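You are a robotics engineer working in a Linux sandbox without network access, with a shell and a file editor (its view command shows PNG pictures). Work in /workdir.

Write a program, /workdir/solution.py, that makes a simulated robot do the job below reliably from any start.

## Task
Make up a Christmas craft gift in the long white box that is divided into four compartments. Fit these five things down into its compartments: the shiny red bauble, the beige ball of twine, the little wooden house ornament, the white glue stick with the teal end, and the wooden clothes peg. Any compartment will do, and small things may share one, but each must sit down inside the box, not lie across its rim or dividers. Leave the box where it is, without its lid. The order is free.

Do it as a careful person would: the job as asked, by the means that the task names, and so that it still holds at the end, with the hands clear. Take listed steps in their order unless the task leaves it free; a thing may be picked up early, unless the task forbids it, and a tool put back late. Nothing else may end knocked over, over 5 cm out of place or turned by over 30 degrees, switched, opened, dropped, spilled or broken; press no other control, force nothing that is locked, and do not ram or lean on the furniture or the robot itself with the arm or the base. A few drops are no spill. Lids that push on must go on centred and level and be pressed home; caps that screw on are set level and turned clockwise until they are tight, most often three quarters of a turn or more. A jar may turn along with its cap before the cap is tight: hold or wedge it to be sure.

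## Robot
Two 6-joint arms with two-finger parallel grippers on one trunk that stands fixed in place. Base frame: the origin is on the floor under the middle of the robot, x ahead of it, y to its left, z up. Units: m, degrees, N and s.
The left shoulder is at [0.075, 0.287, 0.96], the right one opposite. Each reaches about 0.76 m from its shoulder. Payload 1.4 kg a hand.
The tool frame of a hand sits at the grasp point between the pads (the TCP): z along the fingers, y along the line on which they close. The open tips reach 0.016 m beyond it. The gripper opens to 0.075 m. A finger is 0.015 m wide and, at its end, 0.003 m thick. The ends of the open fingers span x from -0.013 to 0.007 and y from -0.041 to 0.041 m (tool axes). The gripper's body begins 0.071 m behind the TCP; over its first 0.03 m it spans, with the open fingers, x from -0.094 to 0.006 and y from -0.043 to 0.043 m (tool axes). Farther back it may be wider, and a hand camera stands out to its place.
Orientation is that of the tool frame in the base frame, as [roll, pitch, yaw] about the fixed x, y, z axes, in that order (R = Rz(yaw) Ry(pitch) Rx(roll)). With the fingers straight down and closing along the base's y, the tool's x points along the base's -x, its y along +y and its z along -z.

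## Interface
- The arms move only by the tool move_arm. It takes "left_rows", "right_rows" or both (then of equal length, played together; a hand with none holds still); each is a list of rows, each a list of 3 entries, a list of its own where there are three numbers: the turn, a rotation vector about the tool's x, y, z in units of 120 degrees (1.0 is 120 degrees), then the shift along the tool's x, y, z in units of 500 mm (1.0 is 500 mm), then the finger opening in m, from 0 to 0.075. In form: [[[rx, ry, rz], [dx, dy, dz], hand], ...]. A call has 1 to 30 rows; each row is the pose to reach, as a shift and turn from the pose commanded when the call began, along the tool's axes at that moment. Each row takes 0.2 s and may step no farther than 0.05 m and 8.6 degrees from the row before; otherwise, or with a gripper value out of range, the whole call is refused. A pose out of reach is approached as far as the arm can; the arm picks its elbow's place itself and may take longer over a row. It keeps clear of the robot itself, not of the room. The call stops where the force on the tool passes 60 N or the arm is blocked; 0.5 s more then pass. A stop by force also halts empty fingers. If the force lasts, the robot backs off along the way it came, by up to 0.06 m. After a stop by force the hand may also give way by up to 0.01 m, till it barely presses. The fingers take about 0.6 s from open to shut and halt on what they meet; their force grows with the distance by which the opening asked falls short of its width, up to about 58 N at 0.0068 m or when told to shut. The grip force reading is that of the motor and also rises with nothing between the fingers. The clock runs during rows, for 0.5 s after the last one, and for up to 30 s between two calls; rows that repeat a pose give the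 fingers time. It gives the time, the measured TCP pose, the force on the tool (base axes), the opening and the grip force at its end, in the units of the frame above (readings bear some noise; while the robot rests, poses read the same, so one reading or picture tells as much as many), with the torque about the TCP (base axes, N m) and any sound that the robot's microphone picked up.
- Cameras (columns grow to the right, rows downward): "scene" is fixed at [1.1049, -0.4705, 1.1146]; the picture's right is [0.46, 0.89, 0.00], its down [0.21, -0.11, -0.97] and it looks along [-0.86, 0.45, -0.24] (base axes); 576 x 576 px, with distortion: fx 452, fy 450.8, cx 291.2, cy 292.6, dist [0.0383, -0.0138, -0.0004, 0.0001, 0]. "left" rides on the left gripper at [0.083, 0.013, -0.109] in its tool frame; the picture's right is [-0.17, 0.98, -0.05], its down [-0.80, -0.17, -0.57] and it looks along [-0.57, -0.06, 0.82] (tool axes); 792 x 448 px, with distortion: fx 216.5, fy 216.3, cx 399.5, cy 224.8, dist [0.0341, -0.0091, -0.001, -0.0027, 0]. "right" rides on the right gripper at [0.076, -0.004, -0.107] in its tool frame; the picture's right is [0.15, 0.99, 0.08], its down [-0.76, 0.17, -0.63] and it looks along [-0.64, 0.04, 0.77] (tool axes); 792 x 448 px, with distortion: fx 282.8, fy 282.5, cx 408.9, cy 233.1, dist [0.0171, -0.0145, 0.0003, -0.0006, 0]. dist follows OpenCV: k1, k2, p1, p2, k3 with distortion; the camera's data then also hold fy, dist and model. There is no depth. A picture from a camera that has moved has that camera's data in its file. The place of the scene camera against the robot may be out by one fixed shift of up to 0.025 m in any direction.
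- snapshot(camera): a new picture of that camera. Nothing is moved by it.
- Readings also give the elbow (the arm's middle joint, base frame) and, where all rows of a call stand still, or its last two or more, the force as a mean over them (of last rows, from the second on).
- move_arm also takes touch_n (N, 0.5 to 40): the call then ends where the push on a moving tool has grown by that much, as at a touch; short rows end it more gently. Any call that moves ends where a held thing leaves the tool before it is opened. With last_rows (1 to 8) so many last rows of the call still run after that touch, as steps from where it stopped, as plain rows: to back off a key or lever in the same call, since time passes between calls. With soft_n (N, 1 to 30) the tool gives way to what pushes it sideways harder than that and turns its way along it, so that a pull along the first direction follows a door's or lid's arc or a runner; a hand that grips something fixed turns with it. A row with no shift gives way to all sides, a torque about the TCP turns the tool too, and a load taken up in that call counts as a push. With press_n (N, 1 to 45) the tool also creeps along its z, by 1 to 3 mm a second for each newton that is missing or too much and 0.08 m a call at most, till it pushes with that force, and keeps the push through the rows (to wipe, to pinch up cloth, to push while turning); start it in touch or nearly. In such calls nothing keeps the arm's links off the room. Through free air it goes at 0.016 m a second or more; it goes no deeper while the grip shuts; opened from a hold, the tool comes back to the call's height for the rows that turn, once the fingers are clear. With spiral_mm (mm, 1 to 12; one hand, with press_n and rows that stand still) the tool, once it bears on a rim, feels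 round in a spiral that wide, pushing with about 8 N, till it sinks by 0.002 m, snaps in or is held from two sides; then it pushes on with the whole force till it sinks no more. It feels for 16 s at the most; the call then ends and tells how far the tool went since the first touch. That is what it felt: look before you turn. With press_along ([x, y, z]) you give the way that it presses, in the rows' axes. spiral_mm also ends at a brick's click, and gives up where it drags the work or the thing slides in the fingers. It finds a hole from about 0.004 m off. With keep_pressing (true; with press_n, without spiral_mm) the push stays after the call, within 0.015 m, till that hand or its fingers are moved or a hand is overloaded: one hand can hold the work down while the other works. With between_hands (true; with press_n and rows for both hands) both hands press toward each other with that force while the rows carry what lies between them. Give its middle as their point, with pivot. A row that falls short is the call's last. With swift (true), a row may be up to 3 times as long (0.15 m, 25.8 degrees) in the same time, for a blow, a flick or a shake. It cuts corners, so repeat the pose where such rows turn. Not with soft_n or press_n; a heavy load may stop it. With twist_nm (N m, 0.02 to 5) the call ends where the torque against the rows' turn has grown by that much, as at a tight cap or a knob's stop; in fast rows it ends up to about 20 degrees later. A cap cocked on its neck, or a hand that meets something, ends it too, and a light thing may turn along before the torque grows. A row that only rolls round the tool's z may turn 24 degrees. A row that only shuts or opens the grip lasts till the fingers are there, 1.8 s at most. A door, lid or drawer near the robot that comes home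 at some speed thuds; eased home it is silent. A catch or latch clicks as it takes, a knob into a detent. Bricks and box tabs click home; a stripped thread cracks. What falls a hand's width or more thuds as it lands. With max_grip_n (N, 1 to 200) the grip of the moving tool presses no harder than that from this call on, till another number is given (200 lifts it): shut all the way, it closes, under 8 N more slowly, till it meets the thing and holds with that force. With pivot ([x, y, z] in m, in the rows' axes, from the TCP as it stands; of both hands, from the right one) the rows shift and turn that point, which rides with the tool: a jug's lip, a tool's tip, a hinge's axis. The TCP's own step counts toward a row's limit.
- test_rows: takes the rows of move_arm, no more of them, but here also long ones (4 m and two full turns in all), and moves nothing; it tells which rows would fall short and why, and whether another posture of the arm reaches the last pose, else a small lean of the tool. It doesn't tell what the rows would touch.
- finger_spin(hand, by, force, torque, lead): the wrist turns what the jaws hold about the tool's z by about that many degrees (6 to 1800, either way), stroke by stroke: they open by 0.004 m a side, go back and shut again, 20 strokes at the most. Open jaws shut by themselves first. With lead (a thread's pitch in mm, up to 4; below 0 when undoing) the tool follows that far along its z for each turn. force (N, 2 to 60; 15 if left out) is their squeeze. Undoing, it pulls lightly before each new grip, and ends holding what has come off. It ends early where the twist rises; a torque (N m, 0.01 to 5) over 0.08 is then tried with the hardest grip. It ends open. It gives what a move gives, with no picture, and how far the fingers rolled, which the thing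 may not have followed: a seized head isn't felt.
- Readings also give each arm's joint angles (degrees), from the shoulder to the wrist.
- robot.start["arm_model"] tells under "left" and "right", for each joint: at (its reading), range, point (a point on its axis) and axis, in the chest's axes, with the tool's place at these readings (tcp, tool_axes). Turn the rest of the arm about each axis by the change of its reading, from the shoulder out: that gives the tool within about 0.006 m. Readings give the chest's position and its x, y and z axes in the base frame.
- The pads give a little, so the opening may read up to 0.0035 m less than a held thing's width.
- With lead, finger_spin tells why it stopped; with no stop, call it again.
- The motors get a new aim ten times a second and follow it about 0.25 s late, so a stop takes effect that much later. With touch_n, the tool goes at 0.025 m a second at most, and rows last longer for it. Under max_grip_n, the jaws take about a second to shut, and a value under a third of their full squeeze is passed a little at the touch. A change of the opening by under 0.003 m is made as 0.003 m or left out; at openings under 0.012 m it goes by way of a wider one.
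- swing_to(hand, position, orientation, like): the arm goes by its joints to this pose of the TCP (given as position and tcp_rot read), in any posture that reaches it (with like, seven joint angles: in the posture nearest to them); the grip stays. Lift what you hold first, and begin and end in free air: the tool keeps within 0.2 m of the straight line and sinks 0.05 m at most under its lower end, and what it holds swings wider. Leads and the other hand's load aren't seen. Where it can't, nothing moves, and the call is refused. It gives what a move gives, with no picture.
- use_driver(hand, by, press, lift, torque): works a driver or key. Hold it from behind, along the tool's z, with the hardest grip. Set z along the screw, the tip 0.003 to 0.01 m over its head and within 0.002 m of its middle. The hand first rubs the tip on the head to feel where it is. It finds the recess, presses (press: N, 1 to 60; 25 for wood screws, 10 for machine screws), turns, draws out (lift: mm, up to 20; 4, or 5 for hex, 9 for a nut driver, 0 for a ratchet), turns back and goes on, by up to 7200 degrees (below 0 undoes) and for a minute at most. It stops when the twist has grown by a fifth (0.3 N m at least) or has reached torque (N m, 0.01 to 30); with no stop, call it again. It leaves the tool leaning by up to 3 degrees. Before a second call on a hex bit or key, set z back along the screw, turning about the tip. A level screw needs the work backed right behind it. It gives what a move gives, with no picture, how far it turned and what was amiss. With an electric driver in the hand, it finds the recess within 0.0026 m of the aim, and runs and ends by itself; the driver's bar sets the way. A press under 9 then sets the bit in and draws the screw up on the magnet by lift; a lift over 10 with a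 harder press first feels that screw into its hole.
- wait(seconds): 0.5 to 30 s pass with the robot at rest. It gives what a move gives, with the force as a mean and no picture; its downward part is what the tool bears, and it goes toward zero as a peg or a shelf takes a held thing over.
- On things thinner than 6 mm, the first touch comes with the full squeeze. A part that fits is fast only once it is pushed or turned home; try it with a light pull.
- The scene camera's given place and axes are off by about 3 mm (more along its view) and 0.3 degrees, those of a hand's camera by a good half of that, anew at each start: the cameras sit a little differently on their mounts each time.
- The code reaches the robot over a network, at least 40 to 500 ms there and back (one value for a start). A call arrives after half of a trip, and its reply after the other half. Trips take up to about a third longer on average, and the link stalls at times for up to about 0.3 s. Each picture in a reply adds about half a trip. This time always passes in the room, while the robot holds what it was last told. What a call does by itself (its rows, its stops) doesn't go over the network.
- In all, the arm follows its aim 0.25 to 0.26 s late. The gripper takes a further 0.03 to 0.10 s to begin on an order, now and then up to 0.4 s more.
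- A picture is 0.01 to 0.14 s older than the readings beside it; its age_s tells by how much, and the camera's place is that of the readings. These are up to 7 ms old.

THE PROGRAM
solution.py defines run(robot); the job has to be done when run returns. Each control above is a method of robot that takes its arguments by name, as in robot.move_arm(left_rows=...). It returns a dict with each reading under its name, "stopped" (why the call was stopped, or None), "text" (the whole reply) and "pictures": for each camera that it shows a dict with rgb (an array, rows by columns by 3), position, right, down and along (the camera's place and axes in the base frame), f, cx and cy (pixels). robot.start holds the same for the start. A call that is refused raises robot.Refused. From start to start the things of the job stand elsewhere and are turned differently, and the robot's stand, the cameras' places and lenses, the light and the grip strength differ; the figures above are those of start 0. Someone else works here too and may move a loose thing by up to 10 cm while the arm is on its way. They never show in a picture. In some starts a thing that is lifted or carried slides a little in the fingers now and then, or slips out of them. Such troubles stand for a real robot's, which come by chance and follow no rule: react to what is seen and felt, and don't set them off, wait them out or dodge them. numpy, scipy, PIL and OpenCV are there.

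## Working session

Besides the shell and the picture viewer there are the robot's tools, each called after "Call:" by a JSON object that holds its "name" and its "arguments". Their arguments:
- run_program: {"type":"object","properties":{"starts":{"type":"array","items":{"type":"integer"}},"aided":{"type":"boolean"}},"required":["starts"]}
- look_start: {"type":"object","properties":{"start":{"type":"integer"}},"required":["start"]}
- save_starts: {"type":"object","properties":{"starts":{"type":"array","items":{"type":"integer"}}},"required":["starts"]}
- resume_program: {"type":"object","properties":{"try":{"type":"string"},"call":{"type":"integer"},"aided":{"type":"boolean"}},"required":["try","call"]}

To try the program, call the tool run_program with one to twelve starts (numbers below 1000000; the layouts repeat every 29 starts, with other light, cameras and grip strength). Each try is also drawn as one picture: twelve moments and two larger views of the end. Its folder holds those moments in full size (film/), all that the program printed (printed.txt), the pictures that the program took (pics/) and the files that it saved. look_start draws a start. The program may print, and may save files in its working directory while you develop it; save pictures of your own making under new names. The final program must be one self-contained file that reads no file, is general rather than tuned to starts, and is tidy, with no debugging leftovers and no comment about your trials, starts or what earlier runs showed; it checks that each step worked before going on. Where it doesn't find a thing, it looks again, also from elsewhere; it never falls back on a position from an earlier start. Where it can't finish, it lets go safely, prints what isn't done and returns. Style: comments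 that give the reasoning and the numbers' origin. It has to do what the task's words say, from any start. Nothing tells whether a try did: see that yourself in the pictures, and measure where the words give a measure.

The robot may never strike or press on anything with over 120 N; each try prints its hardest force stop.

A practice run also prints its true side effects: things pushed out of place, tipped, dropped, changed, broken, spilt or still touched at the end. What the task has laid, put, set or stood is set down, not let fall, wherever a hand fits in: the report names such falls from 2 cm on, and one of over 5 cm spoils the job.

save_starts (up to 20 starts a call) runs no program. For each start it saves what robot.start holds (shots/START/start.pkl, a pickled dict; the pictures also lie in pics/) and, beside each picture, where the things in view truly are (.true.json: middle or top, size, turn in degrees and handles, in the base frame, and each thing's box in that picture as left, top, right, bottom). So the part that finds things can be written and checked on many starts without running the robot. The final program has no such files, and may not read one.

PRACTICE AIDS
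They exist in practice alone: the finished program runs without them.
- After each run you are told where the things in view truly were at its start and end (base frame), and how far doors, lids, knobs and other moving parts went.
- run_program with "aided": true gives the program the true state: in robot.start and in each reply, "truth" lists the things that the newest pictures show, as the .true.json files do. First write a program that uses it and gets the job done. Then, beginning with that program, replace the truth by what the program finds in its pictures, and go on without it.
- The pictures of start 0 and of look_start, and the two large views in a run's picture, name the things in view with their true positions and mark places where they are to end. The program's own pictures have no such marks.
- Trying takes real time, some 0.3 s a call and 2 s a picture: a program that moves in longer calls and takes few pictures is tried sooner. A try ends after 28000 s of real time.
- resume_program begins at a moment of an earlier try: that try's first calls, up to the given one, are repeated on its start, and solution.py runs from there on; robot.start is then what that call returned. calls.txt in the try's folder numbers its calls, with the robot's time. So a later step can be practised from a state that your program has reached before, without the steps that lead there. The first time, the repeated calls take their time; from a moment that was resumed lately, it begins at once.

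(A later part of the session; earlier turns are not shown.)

```bash
cd /workdir && cat parts/30_view.py parts/40_find.py
```

```text
# ------------------------------------------------------------------ pictures

FAINT_EDGE = 1.5  # Lab units a pixel; the wood's grain stays mostly under this


def ramp(value, zero, one):
    return np.clip((value - zero) / (one - zero), 0, 1)


def sample(image, pixels):
    """Bilinear values of an image at pixels (n, m, 2)."""
    return cv2.remap(image, pixels.astype(np.float32), None, cv2.INTER_LINEAR)


def dots(image):
    """By how much each pixel tops a whole ring round it; edges and lines do not."""
    away = np.hypot(*np.mgrid[-8:9, -8:9]).round()
    return image - np.min([cv2.dilate(image, np.uint8(away == radius)) for radius in (4, 8)], 0)


class View:
    """A picture from a hand, with its lens, its camera's pose and what it shows of edges."""

    def __init__(self, picture, hand=None, gap=None):
        self.hand, self.gap, self.joints = hand, gap, None
        self.rgb = np.ascontiguousarray(picture["rgb"], np.uint8)
        self.size = np.array(self.rgb.shape[1::-1])
        self.focal = np.array([picture["f"], picture.get("fy", picture["f"])])
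        self.centre = np.array([picture["cx"], picture["cy"]])
        self.lens = np.asarray(picture.get("dist", np.zeros(5)))
        axes = np.array([picture["right"], picture["down"], picture["along"]]).T
        self.pose = pose(turn(turn_vector(axes)), picture["position"])
        self.usable = np.zeros(self.rgb.shape[:2], np.uint8)
        self.usable[3:-3, 3:-3] = 1
        lab = cv2.cvtColor(self.rgb.astype(np.float32) / 255, cv2.COLOR_RGB2Lab)
        # Shadows and wood grain mostly change lightness, so hue counts for more.
        self.lab = cv2.GaussianBlur(lab, (0, 0), 0.7) * np.float32([1, 1.5, 1.5])
        self.fields, self.colours = {}, {}

    def pixels(self, points):
        """Pixels of points in the camera's own frame."""
        depth = np.maximum(points[..., 2], 5 * MM)
        x, y = points[..., 0] / depth, points[..., 1] / depth
        k1, k2, p1, p2, k3 = self.lens
        # The lens polynomial only holds out to the picture's corners.
        r2 = np.minimum(x * x + y * y, norm(0.55 * self.size / self.focal) ** 2)
        inside = r2 / (x * x + y * y + 1e-12)
        gain = 1 + r2 * (k1 + r2 * (k2 + r2 * k3)) + 2 * inside * (p1 * y + p2 * x)
        return np.stack([x * gain + p2 * r2, y * gain + p1 * r2], -1) * self.focal + self.centre

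    def project(self, points):
        return self.pixels(apply(inverse(self.pose), points))

    def index(self, pixels):
        """Flat index of the nearest pixel; what lies outside lands on the border."""
        column = np.clip(pixels[..., 0] + 0.5, 0, self.size[0] - 1).astype(np.int32)
        row = np.clip(pixels[..., 1] + 0.5, 0, self.size[1] - 1).astype(np.int32)
        return row * np.int32(self.size[0]) + column

    def shows(self, pixels):
        return self.usable.ravel()[self.index(pixels)] > 0

    def unhidden(self, points, others):
        """Which points (camera's frame) lie behind none of the (shape, pose) pairs."""
        shown = points[:, 2] > 20 * MM
        for shape, where in others:
            local = inverse(where) @ self.pose
            shown[shown] = ~shape.hides(apply(local, points[shown]), local[:3, 3])
        return shown

    def has_in_sight(self, points, others=()):
        return self.shows(self.pixels(points)) & self.unhidden(points, others)

    def blank(self, shape, where, border=4):
        """Leave out the pixels that a shape covers."""
        for part in shape.parts:
            corners = self.project(apply(where, part.corners)).round().astype(np.int32)
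            hull = cv2.convexHull(corners)
            cv2.fillConvexPoly(self.usable, hull, 0)
            cv2.polylines(self.usable, [hull], True, 0, 2 * border)
        self.fields = {}

    def edges(self):
        """Edge directions as complex numbers of twice their angle, at most 1 long."""
        squares = ((cv2.Scharr(self.lab, -1, 1, 0) + 1j * cv2.Scharr(self.lab, -1, 0, 1)) / 32) ** 2
        return squares.sum(-1) / (abs(squares).sum(-1) + FAINT_EDGE ** 2)

    def threads(self):
        """The same for thin lines: they differ in like manner from both their sides."""
        pixels, field = np.indices(self.size).T, 0
        for x, y in ring(1, 1, 16)[:8]:
            one, other = (sample(self.lab, pixels + (away * x, away * y)) - self.lab
                          for away in (-3.5, 3.5))
            power = np.maximum((one * other - (one - other) ** 2 / 4).sum(-1), 0)
            field = field + (x + 1j * y) ** 2 * power / 4
        return field / (abs(field) + FAINT_EDGE ** 2)

    def field(self, kind, blur):
        """Edges or threads, blurred. Clutter of all directions then averages to nothing,
        and taking off the wide mean cancels the wood's grain."""
        if (kind, blur) not in self.fields:
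            field = np.complex64(kind(self) * self.usable)[..., None].view(np.float32)
            near, wide = (cv2.GaussianBlur(field, (0, 0), width) for width in (blur, 6 + blur))
            self.fields = dict(list(self.fields.items())[-1:])  # they are large: keep two
            self.fields[kind, blur] = ((near - wide) * self.usable[..., None]).view(np.complex64)
        return self.fields[kind, blur].ravel()

    def colour(self, name):
        """How much each pixel looks like a colour or texture (0 to 1). Hues are taken
        against the table's, the commonest warm one, which undoes the camera's cast."""
        if not self.colours:
            logs = np.log(cv2.GaussianBlur(self.rgb.astype(np.float32), (0, 0), 0.8) + 4)
            red, blue = logs[..., 0] - logs[..., 1], logs[..., 2] - logs[..., 1]
            light = logs.mean(-1)
            table = self.usable > 0
            table &= light > np.percentile(light[table], 25)
            table &= red - blue > np.median((red - blue)[table])
            red, blue = red - np.median(red[table]), blue - np.median(blue[table])
            detail = cv2.GaussianBlur(np.abs(light - cv2.GaussianBlur(light, (0, 0), 2)), (0, 0), 2)
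            spot = cv2.getStructuringElement(cv2.MORPH_ELLIPSE, (19, 19))
            self.colours = {
                "warmth": self.rgb @ np.float32([1, 0, -0.5]),
                "red": ramp(red, 0.15, 0.32) * ramp(blue, -0.08, 0.05),
                "teal": ramp(-red, 0.3, 0.47) * ramp(blue, 0.06, 0.18),
                "white": ramp(blue - red, 0.15, 0.35) * ramp(-red, 0.55, 0.4),
                "wood": ramp(np.abs(red), 0.3, 0.18) * ramp(np.abs(blue), 0.36, 0.22),
                "wound": ramp(np.abs(red + 0.05), 0.35, 0.25) * ramp(detail, 0.002, 0.008),
                "spring": ramp(dots(blue - red + 0.3 * light), 0.03, 0.15),
                "slit": ramp(cv2.morphologyEx(light, cv2.MORPH_BLACKHAT, spot), 0.04, 0.2)}
        return self.colours[name].ravel()

    def outline(self, shape, poses):
        """A shape's visible edge points at each pose: the pose's index, the point in
        the camera's frame, its pixel, and its piece of edge in pixels."""
        local = inverse(self.pose) @ poses
        which, edge = shape.outline(inverse(local)[:, :3, 3])
        rotation = local[which, :3, :3]
        points = np.einsum("nij,nj->ni", rotation, shape.edges[edge, :3]) + local[which, :3, 3]
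        steps = np.einsum("nij,nj->ni", rotation, shape.edges[edge, 3:6])
        pixels = self.pixels(points)
        return which, points, pixels, (self.pixels(points + 0.1 * steps) - pixels) * 10

    def slid(self, points, shifts):
        """Pixel index of points (camera's frame) under each small shift (outer frame)."""
        pixels = self.pixels(points)
        rates = np.stack([self.pixels(points + MM * axis) - pixels
                          for axis in self.pose[:3, :3]], 1).astype(np.float32)
        moved = (shifts / MM).astype(np.float32) @ rates
        return self.index(moved + pixels[:, None].astype(np.float32))

    def tint(self, colour, inside, poses, shifts, others=()):
        """How many of a thing's points have this colour, and how many are in sight
        (as poses x shifts)."""
        points = apply(inverse(self.pose) @ poses, inside).reshape(-1, 3)
        index = self.slid(points, shifts)
        shown = self.usable.ravel()[index] * self.unhidden(points, others)[:, None]
        size = len(poses), len(inside), len(shifts)
        return np.array([(self.colour(colour)[index] * shown).reshape(size).sum(1),
                         shown.reshape(size).sum(1)])

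    def match(self, shape, poses, shifts=np.zeros((1, 3)), blur=0.6, others=(), kind=edges):
        """How well the outline lies on edges for each pose and small shift, and how
        much of it is in sight (both 0 to 1, as poses x shifts)."""
        which, points, pixels, steps = self.outline(shape, poses)
        length = np.minimum(norm(steps), 15)  # beside the camera, pieces grow without bound
        weight = length / np.bincount(which, length, len(poses))[which]
        weight *= self.unhidden(points, others)
        wanted = (unit(steps) @ [-1j, -1]) ** 2 * weight
        index = self.slid(points, shifts)
        first = np.searchsorted(which, np.arange(len(poses)))
        scores = (self.field(kind, blur)[index] * wanted.astype(np.complex64)[:, None]).real
        seen = self.usable.ravel()[index] * weight.astype(np.float32)[:, None]
        return np.add.reduceat(scores, first), np.add.reduceat(seen, first)

    def edge_offsets(self, pixels, steps, width):
        """How far across each piece of outline the picture's edge lies, looking about
        `width` pixels to either side: normals, offsets and their trust (0 to 1)."""
        along = unit(steps)
        across = along[:, ::-1] * [1, -1]
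        offsets = np.arange(-np.ceil(3 * width + 2), np.ceil(3 * width + 2) + 0.1, 0.5)
        line = pixels[:, None] + offsets[:, None] * across[:, None]
        shades = sum(sample(self.lab, line + slide * along[:, None]) for slide in range(-2, 3)) / 5
        slope = norm(shades[:, 4:] - shades[:, :-4]) / 2
        before, here, after = slope[:, :-2], slope[:, 1:-1], slope[:, 2:]
        peak = (here > before) & (here >= after) & self.shows(line[:, 3:-3])
        place = offsets[3:-3] + peak * 0.25 * (after - before) / (2 * here - before - after + 1e-9)
        # Strong edges outvote faint ones, near ones far ones.
        strength = here ** 2 / (here ** 2 + (2 * FAINT_EDGE) ** 2)
        votes = peak * strength * np.exp(-0.5 * (place / width) ** 2)
        best = votes.argmax(1)[:, None]
        vote = np.take_along_axis(votes, best, 1)[:, 0]
        return across, np.take_along_axis(place, best, 1)[:, 0], vote / (votes.sum(1) + 0.15)

    def pull(self, shape, where, width, others=()):
        """Normal equations for the twist (in the thing's frame) that lays its outline
        on the picture's edges."""
        _, points, pixels, steps = self.outline(shape, where[None])
        keep = self.has_in_sight(points, others)
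        if not keep.any():
            return np.zeros((6, 6)), np.zeros(6)
        points, pixels, steps = points[keep], pixels[keep], steps[keep]
        across, offset, trust = self.edge_offsets(pixels, steps, width)
        local = inverse(self.pose) @ where
        rate = np.stack([((self.pixels(points + 0.1 * MM * axis) - pixels) * across).sum(-1)
                         for axis in local[:3, :3].T], -1) / (0.1 * MM)
        rate = np.hstack([rate, np.cross(apply(inverse(local), points), rate)])
        # Neighbouring points err together: count 15 px of edge as one measurement.
        weight = trust * norm(steps) / 15 / (0.5 * width) ** 2
        return rate.T @ (rate * weight[:, None]), rate.T @ (offset * weight)


def fit(views, shape, where, spread, widths=(3, 2, 1.5, 1, 1, 1), expected=None, others=()):
    """Refine a shape's pose on the edges of some views.

    `spread` is the covariance of its twist from `expected`, in its own frame.
    Returns the pose and the information matrix that the pictures gave.
    """
    expected = where if expected is None else expected
    firmness = np.linalg.inv(spread)
    for width in widths:
        pulls = [view.pull(shape, where, width, others) for view in views]
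        known, push = sum(p[0] for p in pulls), sum(p[1] for p in pulls)
        home = untwist(inverse(where) @ expected)
        where = where @ twist(np.linalg.solve(known + firmness, push + firmness @ home))
    return where, known


def carried(matrix):
    """The 6 x 6 matrix that takes a twist in a pose's own frame to the outer frame."""
    rotation, place = matrix[:3, :3], matrix[:3, 3]
    return np.block([[rotation, np.cross(place, rotation.T).T], [np.zeros((3, 3)), rotation]])


def covariance(shift, angle, frame=np.eye(4)):
    """Covariance of a twist with these spreads (mm, degrees) along a frame's axes."""
    root = carried(frame) * np.r_[np.ones(3) * shift * MM, np.ones(3) * angle * DEG]
    return root @ root.T


def grid(*axes):
    return np.stack(np.meshgrid(*axes, indexing="ij"), -1).reshape(-1, len(axes))




# ------------------------------------------------------------ finding things

EYESHOT = 0.62  # farther off, a thing is a smudge
CELL = 42 * MM  # a square this small looks the same all over; it is searched in 3 mm steps


def resting_spread(where, height=0.3, lean=0.1):
    """Covariance for a thing that may slide and turn on a level top."""
    return covariance(np.array([6, 6, height]), np.array([lean, lean, 8]),
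                      pose(where[:3, :3].T))


def facing(view, poses):
    """Poses of the peg, whose two faces are alike, rolled so that +z is toward the camera."""
    behind = (inverse(poses) @ view.pose)[:, 2, 3] < 0
    return poses @ pose(about(0, np.pi * behind))


def peg_face():
    """Points on the peg's face, in rows across it, and their pattern: two light legs on a
    duller ground, with the dark slit, notch and spring and the shaded fork between them."""
    x, y, z = grid(np.arange(-31, 32, 2), np.arange(-6, 7) * 1.4, [4]).T
    half = np.interp(x, [-36, -6, -2, 2, 7, 11, 15], [5.2, 1, 2.5, 0.7, 0.7, 2.5, 0.7])
    slit = ramp(half - y, -1.2, 1.2) - ramp(-half - y, -1.2, 1.2)
    wood = ramp(np.interp(x, [-36, 36], [6.6, 5.5]) - abs(y), -1.2, 1.2)
    pattern = wood - slit * np.interp(x, [-36, -10], [1.3, 2])
    return np.c_[x, y, z] * MM, np.float32(pattern).reshape(-1, 13, 1)


def match_peg(view, poses, shifts, others):
    """Like View.match, but by the face's pattern: wood on wood has too faint an outline."""
    points, pattern = peg_face()
    poses = facing(view, poses)
    points = apply(inverse(view.pose) @ poses, points).reshape(-1, 3)
    index = view.slid(points, shifts).reshape(len(poses), *pattern.shape[:2], -1)
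    shown = view.usable.ravel()[index] * view.unhidden(points, others).reshape(-1, *pattern.shape)
    # Each row is taken against its own mean, so that a shadow may fall across the peg.
    count = np.float32(shown.sum(2, keepdims=True) + 1e-3)
    a, b = (shown * (values - (values * shown).sum(2, keepdims=True) / count)
            for values in (view.colour("warmth")[index], pattern))
    correlation = (a * b).sum((1, 2)) / np.sqrt((a * a).sum((1, 2)) * (b * b).sum((1, 2)) + 1)
    # Less than half of the face, or a face seen edge on, tells nothing.
    square = unit((inverse(poses) @ view.pose)[:, :3, 3])[:, 2:]
    seen = ramp(shown.mean((1, 2)), 0.4, 0.8) * ramp(square, 0.15, 0.5)
    return np.maximum(correlation - 0.25, 0) / 0.5 * seen, seen  # grain gives 0.25, a peg 0.75


def colour_agreement(views, thing, poses, shifts, others=()):
    """0 to 1, by that colour of the thing which the views bear out least."""
    shares = []
    for colour, inside in thing.colours.items():
        right, shown = sum(view.tint(colour, inside, facing(view, poses) if thing is PEG else poses,
                                     shifts, others) for view in views)
        shares.append((right + 0.1) / (shown + 0.2))
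    return ramp(np.min(shares, 0), 0.05, 0.7)


# A wooden colour and an outline also turn up in clutter. What tells these two things is a
# small mark, the twine's dark core and the house's loop: its kind of line, blur and usual score.
MARKS = {TWINE: (View.edges, 0.8, 0.55), HOUSE: (View.threads, 1.5, 0.18)}


def mark_agreement(view, thing, where, shifts, others):
    """1 if the thing's mark shows, 0.3 if it ought to and does not, about 0.7 if it is hidden."""
    kind, blur, usual = MARKS[thing]
    score, seen = view.match(Shape(thing.shape.parts[-1]), where[None], shifts, blur,
                             [*others, (thing.body, where)], kind)
    return np.interp((score.max() / usual + 0.1) / (seen.mean() + 0.15), (0.1, 1), (0.3, 1))


def likeness(views, thing, where, others=()):
    """How well the views bear out a thing at a pose (about 1 for a good sight). Both
    form and colours have to agree. Each view may be out by 2 mm, which is how well
    the cameras' places are known."""
    shifts = grid(*[np.arange(-2, 3) * MM] * 2, [0])
    total = seen = 0.0
    for view in views:
        colours = colour_agreement([view], thing, where[None], shifts, others)
        if thing is PEG:
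            form, share = match_peg(view, where[None], shifts, others)
            colours = (1 + colours) / 2  # its pattern tells more than its tiny spring does
        else:
            form, share = view.match(thing.body, where[None], shifts, 0.8, others)
            form /= thing.outline
        if thing in MARKS:
            form *= mark_agreement(view, thing, where, shifts, others)
        near = ramp(norm((where - view.pose)[:3, 3]), EYESHOT, 0.7 * EYESHOT)
        total += near * (form * colours).max()
        seen += near * share.mean()
    # A mere glimpse must not count for as much as a full sight.
    count = min(len(views), 5)
    return total / (max(seen, 0.3 * count, 0.5) + 0.1 * count)


def refined(views, thing, where, others):
    """The pose, near a rough one, at which a resting thing fits the views best."""
    if thing is not PEG:
        return fit(views, thing.body, where, resting_spread(where, 1.5), (2, 1.5, 1, 1),
                   others=others)[0]
    for step in 1.5, 0.5:
        poses = pose(about(2, np.arange(-3, 4) * 2 * step * DEG) @ where[:3, :3], where[:3, 3])
        shifts = grid(*[np.arange(-3, 4) * step * MM] * 2, [0])
        score = sum(match_peg(view, poses, shifts, others)[0]
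                    / norm((where - view.pose)[:3, 3]) ** 2 for view in views)
        k, j = np.unravel_index(score.argmax(), score.shape)
        where = shifted(poses[k], shifts[j])
    return where


def cells(low, high):
    """The middles of the squares that cover the room between two corners on the table."""
    count = np.ceil((high - low) / CELL)
    return grid(*[(a + b) / 2 + (np.arange(n) - (n - 1) / 2) * CELL
                  for a, b, n in zip(low, high, count)], [0])


def resting(rest, place, box, level):
    """A way of lying, moved to a place: on the table, or `level` mm high within the box."""
    inside = slot_at(apply(inverse(box), place[None])[0]) is not None
    return shifted(rest, (*place[:2], box[2, 3] + inside * level * MM))


def possible(thing, where, box):
    """Nothing lies in a wall of the box, though its straight edges fit many an outline."""
    spot = inverse(box) @ where
    return box_room(balls_at(spot, thing.bulk), slot_at(spot[:3, 3])) > -7 * MM


def search(views, thing, middles, rests, box, level, others):
    """Rough poses at which a thing may lie in some cells, best first."""
    offsets = (np.arange(14) - 6.5) * CELL / 14
    shifts = grid(offsets, offsets, [0])
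    peaks = []
    for middle in middles:
        poses = resting(rests, middle, box, level)
        spots = poses[0, :3, 3] + shifts[::13]
        near = [view for view in views if norm(spots - view.pose[:3, 3]).max() < EYESHOT
                and view.has_in_sight(apply(inverse(view.pose), spots), others).any()]
        agreement = colour_agreement(near, thing, poses, shifts) if near else np.zeros(1)
        if agreement.max() < 0.3:
            continue
        edges, seen = np.sum([view.match(thing.body, poses, shifts, 1.3) for view in near], 0)
        score = agreement * edges / (seen + 0.25 * min(len(views), 5))
        for _ in range(2):
            k, j = np.unravel_index(score.argmax(), score.shape)
            peaks.append((score[k, j], resting(rests[k], middle + shifts[j], box, level)))
            # The runner-up has to differ: an outline may fit both ways round.
            alike = np.einsum("nij,ij->n", poses[:, :3, :3], poses[k, :3, :3]) > 2
            score[np.ix_(alike, norm(shifts - shifts[j]) < 15 * MM)] = -1
    peaks.sort(key=lambda peak: -peak[0])
    peaks = [where for _, where in peaks if possible(thing, where, box)][:40]
    return sorted(peaks, key=lambda where: -likeness(views, thing, where, others))[:8]


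def loop_match(view, poses, blur, others=()):
    """How well the bauble's cap and its loop of thread show, for poses round one middle.
    What is hidden counts for nothing, what ought to show and does not against."""
    shifts = np.vstack([np.zeros(3), 1.5 * MM * CORE])
    others = [*others, (BAUBLE.body, poses[0])]
    cap, loop = map(Shape, BAUBLE.shape.parts[1:])
    thread, thread_seen = view.match(loop, poses, shifts, blur, others, View.threads)
    edges, cap_seen = view.match(cap, poses, shifts, blur / 2, others)
    brass, shown = view.tint("wood", (3 * CORE + (30, 0, 0)) * MM, poses, shifts, others)
    # Edge on, both sides of the loop would score on one and the same line.
    square = ramp(abs(unit((inverse(poses) @ view.pose)[:, :3, 3])[:, 2:]), -0.25, 0.35)
    return (blur * (thread * square + 0.35 * edges * brass / (shown + 0.1))
            - 0.1 * thread_seen - 0.05 * cap_seen).max(1)


def with_loop(views, where, others, before):
    """The bauble's pose, turned so that its loop lies where the views show it. In doubt
    it still points the way it did before. At a dip of 22 degrees it is on the ground."""
    heading, dip, roll = DEG * grid(np.arange(0, 360, 8), np.arange(-82, 23, 8), (0, 45, 90, 135)).T
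    turns = about(2, heading) @ about(1, dip) @ about(0, roll)
    for blur in 4, 3, 2, 1.5, 1.5:
        poses = pose(turns, where[:3, 3])
        score = np.concatenate([sum(loop_match(view, some, blur, others) for view in views)
                                for some in np.split(poses, len(poses) // 60)])
        if before is not None and norm((before - where)[:3, 3]) < 20 * MM:
            score += 0.1 * ramp(turns[:, :, 0] @ before[:3, 0], 0.8, 1)
        best = turns[np.argsort(-score)[:24]]
        tries = np.linspace(0, 2 * blur * DEG, 480)[:, None] * RANDOM.normal(0, (3, 1, 1), (480, 3))
        turns = np.tile(best, (20, 1, 1)) @ turn(tries)
    return pose(best[0], where[:3, 3])


def in_hand(view, thing, grasp, fingers):
    """A held thing's pose in the tool's frame, in which the view has to be given. Between
    the pads it can slide, and turn about y. Its depth shows only by its size, and not as
    well as it is known from the pick."""
    ray = unit((grasp - view.pose)[:3, 3] * (1, 0, 1))
    axes = np.array([np.cross((0, 1, 0), ray), (0, 1, 0), ray])
    angles = np.arange(-30, 31, 5) * DEG
    shifts = grid(np.arange(-15, 16, 1.5), (-1.5, 0, 1.5), [0]) @ axes * MM
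    poses = pose(about(1, angles) @ grasp[:3, :3], grasp[:3, 3])
    edges, seen = view.match(thing.body, poses, shifts, 1.5, fingers)
    # Of equal fits, the one nearest to the last known grasp counts.
    score = edges / (seen + 0.1) * (1 - 0.3 * abs(angles)[:, None] - 10 * norm(shifts))
    k, j = np.unravel_index(score.argmax(), score.shape)
    spread = covariance((4, 1, 1), (2, 6, 2), pose((axes @ grasp[:3, :3]).T))
    fits = [fit([view], thing.body, start, spread, expected=grasp, others=fingers)[0]
            for start in (grasp, shifted(poses[k], shifts[j]))]
    edges, seen = view.match(thing.body, np.array(fits), blur=0.8, others=fingers)
    score = np.ravel(edges / (seen + 0.1)) / thing.outline
    found = fits[score.argmax()] if score.max() > 0.4 else grasp
    if thing is BAUBLE:  # only its loop shows how it is turned
        angles = np.arange(-90, 91, 2) * DEG
        poses = pose(about(1, angles) @ grasp[:3, :3], found[:3, 3])
        score = loop_match(view, poses, 3, fingers) - 0.1 * ramp(abs(angles), 0, 15 * DEG)
        return poses[score.argmax()]
    return found


# The outline of the true box scores 0.45 to 0.6 of what is in sight, false ones under 0.35.
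BOX_CLEAR, BOX_FAINT = 0.45, 0.36
BoxFit = namedtuple("BoxFit", "score clarity seen known")


def likeliest(view, poses, shifts, count):
    """Those few of the poses, each at its best shift, at which the box fits roughly."""
    scores = np.vstack([view.match(BOX, poses[k:k + 50], shifts, 3)[0]
                        for k in range(0, len(poses), 50)])
    best = np.argsort(-scores.max(1))[:count]
    return shifted(poses[best], shifts[scores[best].argmax(1)])


def fit_box(view, starts, spread, expected, others):
    """The best fit of the box from some starting poses; `seen` is in the camera's frame."""
    fits = []
    for start in starts:
        where, known = fit([view], BOX, start, spread, (6, 4, 4, 3, 3, 2, 2, 1.5, 1, 1, 1),
                           expected, others)
        score, share = np.ravel(view.match(BOX, where[None], others=others))
        fits.append(BoxFit(score, score / (share + 0.01), inverse(view.pose) @ where, known))
    return max(fits, key=lambda found: found.score)
```

```bash
cd /workdir && cat parts/50_calib.py parts/60_arm.py
```

```text
# --------------------------------------------------------------- calibration

class Calibration:
    """Where the hands, their cameras and the box truly are.

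    The hands lie centimetres and degrees from where they are read, but for steady
    reasons: each link sits a little askew and sags, and so does the camera's mount.
    A Kalman filter learns these flaws from every picture of the box and of the fingers.
    """

    # An arm's flaws: the twists (mm, degrees) of its base, its six links and the camera's
    # mount, and the sag of joints 2 to 5. Their spreads were fitted to pictures of the box.
    ARM_SPREAD = np.r_[np.ravel(np.repeat([MM, DEG], 3) * [
        (6, 6, 6, 0.7, 0.7, 0.7), (0.5, 0.5, 0.5, 0.1, 0.1, 0.1), (2, 2, 2, 0.2, 0.3, 0.2),
        (2, 2, 2, 0.2, 0.3, 0.2), (1, 1, 1, 0.4, 2.3, 0.4), (0.5, 0.5, 0.5, 1.4, 0.1, 0.1),
        (0.7, 0.7, 0.7, 0.1, 0.1, 2.4), (2.5, 2.5, 2.5, 0.25, 0.25, 0.25)]),
        np.array([0.25, 0.25, 0.5, 0.6]) * DEG]
    USUAL = np.r_[np.zeros(4), -1.1, np.zeros(43), 0.5, 0.15, 0.9, 0.8] * DEG
    PART = {"left": np.arange(52), "right": np.arange(52, 104), "box": np.arange(104, 108)}
    SCATTER = 0.7, 0.1  # mm and degrees that differ from picture to picture
    SURPRISE = 22  # chi-square of six numbers that chance passes once in a thousand

    def __init__(self, start):
        self.mount = {hand: inverse(read_pose(start, hand)) @ View(start["pictures"][hand]).pose
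                      for hand in SIDE}
        # The box (x, y, z, heading) is somewhere ahead, on a top of a desk's height.
        self.state = np.r_[self.USUAL, self.USUAL, 0.55, 0, 0.76, 0]
        self.spread = np.diag(np.r_[self.ARM_SPREAD, self.ARM_SPREAD, 0.3, 0.3, 0.015, 3] ** 2)

    def values(self, part, state=None):
        return (self.state if state is None else state)[..., self.PART[part]]

    def box(self, state=None):
        values = self.values("box", state)
        return pose(about(2, values[..., 3]), values[..., :3])

    def tool(self, hand, joints, state=None):
        """The true tool pose at joint readings."""
        flaws, _, sag = np.split(self.values(hand, state), [42, 48], -1)
        return forward(hand, joints + (sag * burden(joints)) @ np.eye(4, 6, 1),
                       flaws.reshape(*flaws.shape[:-1], 7, 6))

    def joints(self, hand, tool, rounds=3):
        """The joint readings at which the tool truly has this pose."""
        joints = backward(hand, tool)
        for _ in range(rounds):
            joints = backward(hand, tool @ inverse(self.tool(hand, joints)) @ forward(hand, joints))
        return joints

    def eye(self, hand, state=None):
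        """The camera's pose in the tool's frame."""
        return self.mount[hand] @ twist(self.values(hand, state)[..., 42:48])

    def camera(self, view, state=None):
        return self.tool(view.hand, view.joints, state) @ self.eye(view.hand, state)

    def box_from(self, view):
        """The box's pose in a view's camera frame, as a function of the state."""
        return lambda state: inverse(self.camera(view, state)) @ self.box(state)

    def loosen_box(self, shift, angle):
        """Allow for the box having slid by about so many mm and degrees."""
        index = self.PART["box"]
        self.spread[index, index] += np.array([shift * MM, shift * MM, 0, angle * DEG]) ** 2

    def loosen_arm(self, hand, share):
        """Give the flaws of the arm's base and links back a share of their spread."""
        index = self.PART[hand][:42]
        self.spread[index, index] += (share * self.ARM_SPREAD[:42]) ** 2

    def linearised(self, predict, state):
        """A predicted pose, the rates of its twist by the state, and its own scatter."""
        poses = predict(state + 1e-6 * np.eye(len(state) + 1, len(state), -1))
        rates = untwist(inverse(poses[0]) @ poses[1:]).T / 1e-6
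        return poses[0], rates, covariance(*self.SCATTER, inverse(poses[0]))

    def doubt(self, predict):
        _, rates, scatter = self.linearised(predict, self.state)
        return rates @ self.spread @ rates.T + scatter

    def learn(self, predict, seen, known):
        """Take in a pose seen with the information `known`, unless it is unbelievable."""
        state = self.state
        for _ in range(4):
            expected, rates, scatter = self.linearised(predict, state)
            miss = untwist(inverse(expected) @ seen) + rates @ (state - self.state)
            doubt = rates @ self.spread @ rates.T + scatter + 2 * np.linalg.inv(known + np.eye(6))
            gain = np.linalg.solve(doubt, rates @ self.spread).T
            state = self.state + gain @ miss
        if miss @ np.linalg.solve(doubt, miss) > self.SURPRISE:
            return False
        self.state, self.spread = state, self.spread - gain @ doubt @ gain.T
        return True

    def sight_fingers(self, view):
        """Learn the camera's mount from the outline of the fingers."""
        view.pose = self.eye(view.hand)
        fingers = gripper_shape(view.gap)
        shifts = grid(*[np.arange(-9, 9.1, 0.75) * MM] * 3)
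        where = pose(place=shifts[view.match(fingers, pose()[None], shifts, 1.2)[0].argmax()])
        where, known = fit([view], fingers, where, covariance(3, 0.25, view.pose),
                           (2, 1.5, 1, 1), pose())
        return self.learn(lambda state: inverse(self.eye(view.hand, state)),
                          inverse(view.pose) @ where, known)

    def sight_box(self, view, others=()):
        """Learn from the box's outline about where it is expected. True if it is there,
        False if it is not, None if too little of it is in sight to tell."""
        view.pose, box = self.camera(view), self.box()
        if view.match(BOX, box[None], others=others)[1] < 0.2:
            return None
        self.loosen_arm(view.hand, 0.05)  # the flaws are not all there is: old pictures fade
        doubt = 2 * self.doubt(self.box_from(view)) + covariance(np.array([1, 1, 0]), 0.2)
        best = fit_box(view, box[None], doubt, box, others)
        if best.clarity < BOX_CLEAR:
            doubt += covariance(5, 0.5)
            poses = box @ twist(RANDOM.multivariate_normal(np.zeros(6), doubt / 2, 300))
            starts = likeliest(view, poses, grid(*[np.arange(-3, 4) * 5 * MM] * 2, [0]), 5)
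            farther = fit_box(view, starts, doubt, box, others)
            best = farther if farther.score > 1.15 * best.score else best
        sighting = self.box_from(view), best.seen, best.known
        learnt = best.clarity > BOX_FAINT and self.learn(*sighting)
        if not learnt and best.clarity > BOX_CLEAR and best.score > 0.12:
            # So clear a sight is right: either the box has slid or the filter is too sure.
            self.loosen_box(8, 3)
            self.loosen_arm(view.hand, 0.4)
            learnt = self.learn(*sighting)
        view.pose = self.camera(view)
        return bool(learnt)

    def find_box(self, views, others=()):
        """Search views for the box anywhere in reach; the fullest sight of it counts."""
        fits = []
        for view in views:
            view.pose = self.camera(view)
            height = self.box()[2, 3]
            middles = grid(np.arange(0.38, 0.76, 0.09), np.arange(-0.27, 0.28, 0.09),
                           height + np.array([-15, 0, 15]) * MM)
            headings = pose(about(2, np.arange(0, 180, 5) * DEG))
            poses = np.concatenate([shifted(headings, middle) for middle in middles])
            starts = likeliest(view, poses, grid(*[np.arange(-7, 8) * 6 * MM] * 2, [0]), 10)
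            fits.append((fit_box(view, starts, covariance(20, 4), None, others), view))
            if fits[-1][0].score > BOX_CLEAR:
                break
        best, view = max(fits, key=lambda pair: pair[0].score)
        if best.clarity < BOX_FAINT or best.score < BOX_FAINT / 2:
            return False
        # The box looks the same turned by half a turn: keep the nearer heading.
        flipped = (view.pose @ best.seen)[:3, 0] @ self.box()[:3, 0] < 0
        self.loosen_box(100, 45)
        half_turn = pose(about(2, np.pi * flipped))
        if not self.learn(lambda state: self.box_from(view)(state) @ half_turn,
                          best.seen, best.known):
            return False
        return any([self.sight_box(other, others) for other in views if other is not view])

    def locate_box(self, views, others):
        """Learn from views of the box: where it was last seen, or else wherever it is."""
        known = self.spread[-1, -1] < (10 * DEG) ** 2
        sights = [self.sight_box(view, others) for view in views if known]
        return sights.count(True) > sights.count(False) or self.find_box(views, others)


# ---------------------------------------------------------------------- arms

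TRAVEL_HEIGHT = 115 * MM  # the house's loop, the highest thing in reach, ends at 95 mm
EMPTY_GAP = 4 * MM  # the thinnest thing, the peg, keeps the pads 7 mm apart or more
LEAST_GRIP_STEP = 3.3 * MM  # the gripper may leave out a change of under 3 mm


class Setback(Exception):
    """A step did not go as planned: the hand has to come clear and look again."""


def within_reach(joints):
    """Room (radians) that a posture leaves. A nearly straight elbow follows badly, so
    it counts as ending 10 degrees early."""
    return np.minimum(joint_room(joints), joints[..., 2] - JOINT_LOW[2] - 10 * DEG)


def pointing(hand, place, tilt, heading):
    """A tool pose with the fingers down, tilted away from the arm's base (degrees)."""
    out = np.arctan2(*(place - arm_base(hand)).T[1::-1])
    return pose(about(2, out) @ about(1, np.pi - tilt * DEG) @ about(2, out - heading * DEG), place)


def drawn_back(tool, rise):
    """A tool pose raised along the pads' plane, so that they pass what lies between them."""
    way = UP - tool[:3, 1] * tool[2, 1]
    return shifted(tool, way * rise / way[2])


class Arm:
    """One arm, moved by true tool poses.

    `goal` is the posture last wanted, `aim` the one commanded for it and `joints` the one
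    read. Friction holds each joint a little behind its aim, on the side that it came from
    (`drag`, -1 to 1). What error is left at the tool, `trim` learns and makes good.
    """

    FRICTION = np.array([0.22, 0.5, 0.4, 0.3, 0.18, 0.2]) * DEG  # the measured lag
    PLAY = np.array([0.1, 0, 0, 0, 0, 0]) * DEG  # the part of it that only pictures show

    def __init__(self, robot, hand, calibration):
        self.robot, self.hand, self.calibration = robot, hand, calibration
        self.drag, self.trim, self.opening = np.zeros(6), np.zeros(3), WIDEST
        self.note(robot.start)
        self.aim = self.goal = self.joints
        self.view = None  # the latest picture
        self.load = self.grasp = None  # the thing held, and its pose in the tool's frame

    def note(self, reply):
        self.joints = backward(self.hand, read_pose(reply, self.hand)) - self.PLAY * self.drag
        self.gap, self.squeeze = reply[self.hand + "_finger_gap"], reply[self.hand + "_grip_force"]

    def holds(self):
        return self.load is not None and self.gap > EMPTY_GAP

    def tool(self):
        return self.calibration.tool(self.hand, self.joints)

    def posture(self, tool):
        """Joints for a tool pose; if that is too far, the hand tilts outward till it reaches."""
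        out = unit(np.cross(tool[:3, 3] - arm_base(self.hand), UP))
        tilted = pose(turn(np.arange(60)[:, None] * DEG * out) @ tool[:3, :3], tool[:3, 3])
        joints = self.calibration.joints(self.hand, tilted)
        joints[:, 4:] = np.clip(joints[:, 4:], JOINT_LOW[4:] + DEG, JOINT_HIGH[4:] - DEG)
        return joints[np.minimum(within_reach(joints), 0).argmax()]

    def miss(self, tool):
        """The shift and the turn that would bring the hand to its posture for a tool pose."""
        here, there = forward(self.hand, np.array([self.joints, self.posture(tool)]))
        return (there - here)[:3, 3], turn_vector(there[:3, :3] @ here[:3, :3].T)

    def send(self, aims, **options):
        """Command a run of postures, cut into rows of 40 mm and 8 degrees at most. A load
        goes at half that pace: should it fall, it does not roll so far."""
        rows, stride = [self.aim], (20 if self.load else 40) * MM
        for aim in aims:
            fine = forward(self.hand, np.linspace(rows[-1], aim, 21))
            steps = untwist(inverse(fine[:-1]) @ fine[1:])
            size = np.maximum(norm(steps[:, :3]) / stride, norm(steps[:, 3:]) / (8 * DEG)).max()
            rows += list(np.linspace(rows[-1], aim, int(20 * size) + 2)[1:])
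        for first in range(0, len(rows) - 1, 30):
            batch = np.array(rows[first:first + 31])
            poses = forward(self.hand, batch)
            options[self.hand + "_rows"] = [
                [list(step[3:] / (120 * DEG)), list(step[:3] / 0.5), float(self.opening)]
                for step in untwist(inverse(poses[0]) @ poses[1:])]
            try:
                reply = self.robot.move_arm(**options)
            except self.robot.Refused as refusal:
                raise Setback(f"a move was refused: {refusal}") from None
            self.note(reply)
            short = reply["stopped"] or any("out of reach" in key for key in reply)
            self.aim = self.joints if short else batch[-1]  # cut short, it holds where it is
            if self.load and not self.holds():
                raise Setback("it slipped out of the fingers")
            if reply["stopped"]:
                raise Setback(f"the {self.hand} arm stopped: {reply['stopped']}")
            if short:
                return

    def follow(self, tools):
        """Move through some tool poses without a halt."""
        aims = []
        for tool in tools:
            goal = self.posture(shifted(tool, self.trim))
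            self.drag = np.clip(self.drag + (goal - self.goal) / (0.25 * DEG), -1, 1)
            self.goal = goal
            lag = self.FRICTION * self.drag
            lag[1] *= burden(goal)[0]  # the shoulder's friction grows with its load
            aims.append(goal + lag)
        self.send(aims)

    def step(self, tool, gains=(0.4, 0.4, 0.6)):
        """Move to a nearby pose and learn from the shift that is left, which is returned.
        The soft joints press with 0.45 N a mm, so the trim's limit keeps any push light."""
        self.follow([tool])
        left = self.miss(tool)[0]
        self.trim = np.clip(self.trim + left * gains, -8 * MM, 8 * MM)
        return left

    def line(self, goal, stride):
        """Poses on the straight way from here to a goal."""
        start = self.tool()
        way, swing = (goal - start)[:3, 3], turn_vector(goal[:3, :3] @ start[:3, :3].T)
        shares = np.linspace(0, 1, int(norm(way) / stride) + 2)[1:, None]
        return pose(turn(shares * swing) @ start[:3, :3], start[:3, 3] + shares * way)

    def lift(self, goal):
        self.follow(self.line(goal, 10 * MM))

    def lower(self, goal, stride=11 * MM):
        """Go down to a pose step by step. A hand that is held up eases off to a touch."""
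        tools, free_trim = self.line(goal, stride), self.trim
        for k, tool in enumerate(tools, 1):
            slack = stride / (2 if k < len(tools) else 8)
            if not any(self.step(tool)[2] > -slack for _ in range(3)):
                self.trim = free_trim  # what was learnt while pushing would drag the box along
                self.follow([shifted(self.tool(), -3 * MM * UP)])
                return

    def above(self, tool, height):
        """This pose, raised as far as hand and load need to clear a height over the table."""
        for _ in range(3):
            reached = self.calibration.tool(self.hand, self.posture(tool))
            balls = gripper_at(reached, self.gap)
            if self.load:
                balls = np.vstack([balls, balls_at(reached @ self.grasp, self.load.balls)])
            lack = self.calibration.box()[2, 3] + height - (balls[:, 2] - balls[:, 3]).min()
            tool = shifted(tool, max(lack, 0) * UP)
        return tool

    def rise(self):
        """Go straight up till hand and load are over everything."""
        high = self.above(self.tool(), TRAVEL_HEIGHT)
        if self.miss(high)[0][2] > 8 * MM:
            self.lift(high)

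    def travel(self, goal):
        """Go over everything to a goal, or to the place above it."""
        self.rise()
        end = self.posture(self.above(goal, TRAVEL_HEIGHT))
        path = self.calibration.tool(self.hand, np.linspace(self.joints, end, 6)[1:])
        self.follow([self.above(tool, TRAVEL_HEIGHT) for tool in path])

    def reach(self, tool):
        """Go to a pose just over the things. True if the hand was nearly there."""
        shift, swing = self.miss(tool)
        if norm(shift[:2]) > 25 * MM or norm(swing) > 12 * DEG:
            self.travel(tool)
        self.lower(tool, 22 * MM)
        for _ in range(3):
            if norm(self.miss(tool)[0][:2]) > 1.2 * MM:
                self.step(tool, (0.4, 0.4, 0))  # in height, friction would only make it hunt
        if norm(self.miss(tool)[0] * (1, 1, 0.5)) > 10 * MM:
            raise Setback("something is in the hand's way")
        return norm(shift[:2]) < 10 * MM and abs(shift[2]) < 25 * MM and norm(swing) < 8 * DEG

    def grip(self, opening, **options):
        self.opening = np.clip(opening, 0, WIDEST)
        self.send([self.aim] * 3, **options)

    def release(self, opening):
        with suppress(Setback):  # the robot stops a call in which it notices the load gone
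            self.grip(opening)

    def look(self):
        """A picture from this hand, with the posture at which it was taken."""
        picture = self.robot.snapshot(camera=self.hand)["pictures"][self.hand]
        view = self.view = View(picture, self.hand, self.gap)
        read = view.pose @ inverse(self.calibration.mount[self.hand])
        view.joints = backward(self.hand, read) - self.PLAY * self.drag
        return view
```

```bash
cd /workdir && cat parts/70_plan.py
```

```text
# ------------------------------------------------------------------ planning
# The fingers flare to 10 cm, the compartments are 6.5 cm wide and the far ones lie at
# the end of the arms' reach. So grip and resting place are chosen together, by a random
# search for the least risk. Room is reckoned with balls, as rows of (x, y, z, radius).

PICK_PLAY, RELEASE_PLAY = 20 * MM, 8 * MM  # opening beyond a thing's width
GENTLE_FALL = 15 * MM  # from 2 cm on a thing counts as let fall


def past_corner(a, b):
    """Signed distance from the quarter plane in which a and b are both negative."""
    return np.where(np.minimum(a, b) > 0, np.sqrt(a * a + b * b), np.maximum(a, b))


def slot_sides(slot):
    """Where compartment 0 to 3 begins and ends along the box."""
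    low = np.where(slot > 0, (slot - 2) * DIVIDER_PITCH + DIVIDER / 2, WALL - BOX_X)
    high = np.where(slot < 3, (slot - 1) * DIVIDER_PITCH - DIVIDER / 2, BOX_X - WALL)
    return np.float32(low * MM), np.float32(high * MM)


def slot_at(place):
    """The compartment at a place in the box's frame; None beside the box."""
    if abs(place[0]) < BOX_X * MM and abs(place[1]) < BOX_Y * MM:
        return np.clip(np.floor(place[0] / (DIVIDER_PITCH * MM)) + 2, 0, 3)
    return None


def box_room(balls, slot=None):
    """Clearance of balls (box frame) that come down beside the box or into a compartment."""
    x, y, z, radius = np.moveaxis(balls, -1, 0)
    z = z - 2 * MM  # a finger's edge dips between two of its balls
    over_rim = z - BOX_TOP * MM
    beside = past_corner(abs(x) - BOX_X * MM, abs(y) - BOX_Y * MM)
    room = past_corner(beside, over_rim)
    if slot is not None:
        low, high = slot_sides(np.asarray(slot)[..., None])
        within = np.minimum(past_corner(-beside - WALL * MM, over_rim),
                            past_corner(np.minimum(x - low, high - x), z - DIVIDER_TOP * MM))
        # Only the hand's large parts may hang outside: a wall could pass between small balls.
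        room = np.where(radius > 14 * MM, np.maximum(within, room), within)
    return (room - radius).min(-1)


def ball_room(coming, lying):
    """Clearance of balls (..., n, 4) that come from above to balls (m, 4) that lie there."""
    room = np.full(coming.shape[:-1], np.float32(0.1))
    if len(lying):
        outside = np.maximum((lying[:, :3] - lying[:, 3:]).min(0) - UP - coming[..., :3],
                             coming[..., :3] - (lying[:, :3] + lying[:, 3:]).max(0))
        near = outside.max(-1) < coming[..., 3] + 15 * MM
        x, y, z, radius = coming[near].T.copy()
        room[near] = np.min([np.sqrt((x - a) ** 2 + (y - b) ** 2 + np.maximum(z - c, 0) ** 2) - r
                             for a, b, c, r in np.float32(lying)], 0) - radius
    return room.min(-1)


def risk(room):
    """1 at a touch, falling off with 2.5 mm, which is about how exactly the hand moves."""
    depth = -np.asarray(room, float) / (2.5 * MM)
    return np.where(depth < 0, np.exp(np.minimum(depth, 0)), (1 + depth) ** 2)


def reach_risk(calibration, hand, tool):
    """Risk of a tool pose, and of the last 15 mm down to it; a degree counts as 1 mm."""
    room = np.minimum(*[within_reach(calibration.joints(hand, shifted(tool, rise * UP), 1))
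                        for rise in (0, 0.015)])
    joints = backward(hand, tool)
    too_far = norm((forward(hand, joints) - tool)[..., :3, 3])
    # Past 50 degrees of tilt the forearm comes down among the things on the table.
    flat = np.maximum(np.arccos(-0.999 * tool[..., 2, 2]) - 50 * DEG, 0) / (15 * DEG)
    # With the elbow under 45 degrees, the hand's height scatters by 5 mm and more.
    shaky = 0.3 * ramp(joints[..., 2], 50 * DEG, 25 * DEG)
    return risk(room / DEG * MM - too_far) + flat ** 2 + shaky + 0.5 * (1 + tool[..., 2, 2])


Way = namedtuple("Way", "risk side slot genes opening pick grasp spot lying coming")


def among(ways, index):
    return Way(*[field[index] for field in ways])


class Planner:
    """The ways to take one thing from where it lies and set it into the box.

    A way has the fingers' opening and the tool's pose at the pick, the thing's pose in
    the tool's frame (`grasp`) and in the box's at the release (`spot`), and the balls of
    the thing (`lying`) and of thing and gripper (`coming`) there. It is made from 16
    genes between -1 and 1: eight for the grip and eight for the spot.
    """

    def __init__(self, calibration, thing, where, around):
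        self.calibration, self.thing, self.where = calibration, thing, where
        self.around = around  # the balls of each other thing, in the box's frame
        self.reserved = []  # those of the things and grippers that are still to come
        self.held = None  # once gripped: the grasp, and the gap between the pads

    def grips(self, hand, genes):
        """For genes of grips: risk, opening, tool pose, grasp and the width held."""
        thing, rotation = self.thing, self.where[:3, :3]
        heading, cant, lean, slide, climb, bite, skew, tip = genes.T
        across = (about(2, np.pi * heading) @ about(0, 45 * DEG * cant))[:, :, 1] @ rotation
        if len(thing.flats):
            across = thing.flats[(across @ thing.flats.T).argmax(1)]
        spans = across @ thing.body.corners.T
        width, middle = np.ptp(spans, axis=1), (spans.max(1) + spans.min(1)) / 2
        point = np.c_[slide, 0 * slide, np.maximum(climb, 0) * abs(across[:, 1])] * thing.slide
        point += across * (middle - (point * across).sum(1))[:, None]
        y = across @ rotation.T
        x = unit(np.cross(UP + 1e-6, y))
        upright = pose(np.stack([x, y, np.cross(x, y)], -1), apply(self.where, point))
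        bite = thing.bite + (3 + 7 * bite) * MM
        # The pad's middle line runs back from the tip by 0.3 mm for each mm up.
        leaning = (pose(about(1, -(10 + 65 * lean) * DEG))
                   @ pose(place=np.c_[MM + 0.3 * bite, 0 * bite, bite - 16 * MM]))
        grasp = inverse(upright @ leaning) @ self.where
        # The hand may come askew: the light thing then turns square to the pads as they shut.
        tool = upright @ pose(about(2, 30 * DEG * skew ** 3) @ about(0, 30 * DEG * tip ** 3)) @ leaning
        needed = 2 * abs(apply(inverse(tool) @ self.where, thing.shape.corners)[..., 1]).max(1)
        opening = np.minimum(needed + PICK_PLAY, WIDEST)

        to_box = inverse(self.calibration.box())
        gripper = gripper_at(to_box @ tool, opening)
        risks = (reach_risk(self.calibration, hand, tool) + risk(bite - thing.bite + 4 * MM)
                 + risk(2 * (gripper[..., 2] - gripper[..., 3]).min(1) + 4 * MM)
                 + risk(box_room(gripper, slot_at((to_box @ self.where)[:3, 3])))
                 + sum(risk(ball_room(gripper, balls) - 3 * MM) for balls in self.around)
                 + 0.05 * slide ** 2 + (point[:, 2] / (30 * MM)) ** 2 + 0.3 * y[:, 2] ** 2
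                 + 2 * skew ** 4 + 6 * tip ** 4)
        if len(thing.loop):
            x, y, z, radius = np.moveaxis(balls_at(grasp, thing.loop), -1, 0)
            # Distance from a shut finger: from its tip, its front, its slanting back, its pad.
            off = np.max([z - 16 * MM, x - 7 * MM, 0.62 * z - 0.79 * x - 16.5 * MM,
                          width[:, None] / 2 - abs(y)], 0)
            risks += risk((np.minimum(off, z + 66 * MM) - radius).min(1) + 2 * MM)
        return risks, opening, tool, grasp, width

    def ways(self, hand, genes):
        thing, box = self.thing, self.calibration.box()
        if self.held:
            grasp, width = (np.repeat([value], len(genes), 0) for value in self.held)
            risks, opening, pick = 0, width, self.where @ inverse(grasp)
        else:
            risks, opening, pick, grasp, width = self.grips(hand, genes[:, :8])
        sway, (heading, drop, slot, along, across) = genes[:, 8:11], genes[:, 11:].T
        slot = np.floor(1.999 * slot + 2)
        spot = pose(about(2, np.pi * heading) @ self.where[:3, :3] @ turn(sway * thing.sway))
        balls = balls_at(spot, thing.balls)
        least = (balls[..., :3] - balls[..., 3:]).min(1).T
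        most = (balls[..., :3] + balls[..., 3:]).max(1).T
        inner = (BOX_Y - WALL) * MM
        for k, share, (low, high) in (0, along, slot_sides(slot)), (1, across, (-inner, inner)):
            spot[:, k, 3] = ((1 - share) * (low - least[k]) + (1 + share) * (high - most[k])) / 2
        spot[:, 2, 3] = FLOOR * MM - least[2] + (drop + 1) ** 2 * 9 * MM
        heights = thing.body.corners @ self.where[2, :3]
        fall = np.maximum(spot[:, 2, 3] + heights.min() - FLOOR * MM, 0)
        place = spot @ inverse(grasp)
        lying, gripper = balls_at(spot, thing.balls), gripper_at(place, width + RELEASE_PLAY)
        # It may come to lie on another thing, but only after sinking under the rim.
        sink = np.maximum(fall + np.ptp(heights) - (BOX_TOP - FLOOR) * MM, 0)
        coming = np.concatenate([lying - np.float32(sink[:, None, None] * (*UP, 0)), gripper], 1)
        # A finger that grazes a wall only nudges the box; a thing on its top edge is stuck.
        risks = (risks + reach_risk(self.calibration, hand, box @ place)
                 + risk(box_room(lying, slot) + MM) + risk(box_room(gripper, slot) + 2 * MM)
                 + risk((gripper[..., 2] - gripper[..., 3]).min(1) + 3 * MM)
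                 + sum(risk(ball_room(coming, balls)) for balls in self.around)
                 + sum(risk(ball_room(lying * [1, 1, -1, 1], balls * [1, 1, -1, 1]))
                       for balls in self.reserved)
                 + 0.3 * fall / GENTLE_FALL + (fall / GENTLE_FALL) ** 3 + 0.05 * (sway ** 2).sum(1))
        if thing is BAUBLE:
            # Its stiff loop has to get under the dividers' tops, too, and 5 degrees
            # of doubt about its heading make 7 mm at its end.
            loop = lying[:, 1:]
            risks += (risk(DIVIDER_TOP * MM + fall - loop[..., 2].max(1))
                      + risk(box_room(loop, slot) - 9 * MM))
        return Way(risks, np.full(len(genes), SIDE[hand]), slot, genes, opening, pick, grasp, spot,
                   lying, coming)

    def search(self, hand, seeds=np.zeros((0, 16)), slot=None, rounds=30):
        """The least risky way for each of 15 parts of each compartment (or of one), best
        first. Keeping them all lets things make room for each other."""
        genes = np.vstack([seeds, RANDOM.uniform(-1, 1, (1500, 16))])
        kept, kept_risks = np.zeros((0, 16)), np.zeros(0)
        for scale in np.geomspace(0.4, 0.08, rounds):
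            if slot is not None:
                genes[:, 13] = (slot - 1.5) / 2
            risks = np.r_[kept_risks, self.ways(hand, genes).risk]
            genes, risks = np.vstack([kept, genes])[risks.argsort()], np.sort(risks)
            parts = np.floor((0.9995 * genes[:, 13:] + 1) / 2 * [4, 3, 5]) @ [15, 5, 1]
            first = np.sort(np.unique(parts, return_index=True)[1])
            kept, kept_risks = genes[first], risks[first]
            odds = 1 / (kept_risks + 1)
            genes = kept[RANDOM.choice(len(kept), 500, p=odds / odds.sum())]
            genes += (RANDOM.normal(0, scale, genes.shape) * RANDOM.exponential(1, (500, 1))
                      * (RANDOM.random(genes.shape) < 0.3))
            genes[:, [0, 11]] = wrap(np.pi * genes[:, [0, 11]]) / np.pi
            genes = np.clip(genes, -1, 1)
        return self.ways(hand, kept)

    def revise(self, hand, way):
        """A way brought up to date; if it has grown riskier, the best one in its compartment."""
        same = among(self.ways(hand, way.genes[None]), 0)
        if same.risk < way.risk + 0.3:
            return same
        return among(self.search(hand, way.genes[None], way.slot), 0)


def arrange(options):
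    """One way for each thing, in their order, so that together they risk least."""
    beam = [(0.0, [])]
    for ways in options:
        longer = []
        for total, chosen in beam:
            risks = total + ways.risk + sum(risk(ball_room(ways.coming, way.lying))
                                            + 0.1 * (ways.slot == way.slot) for way in chosen)
            longer += [(risks[k], chosen + [among(ways, k)]) for k in np.argsort(risks)[:25]]
        longer.sort(key=lambda entry: entry[0])
        # No more than four alike in their compartments, or these would crowd out the rest.
        beam, counts = [], Counter()
        for total, chosen in longer:
            slots = tuple(way.slot for way in chosen)
            counts[slots] += 1
            if counts[slots] <= (4 if len(chosen) > 1 else 15) and len(beam) < 120:
                beam.append((total, chosen))
    return beam[0]
```

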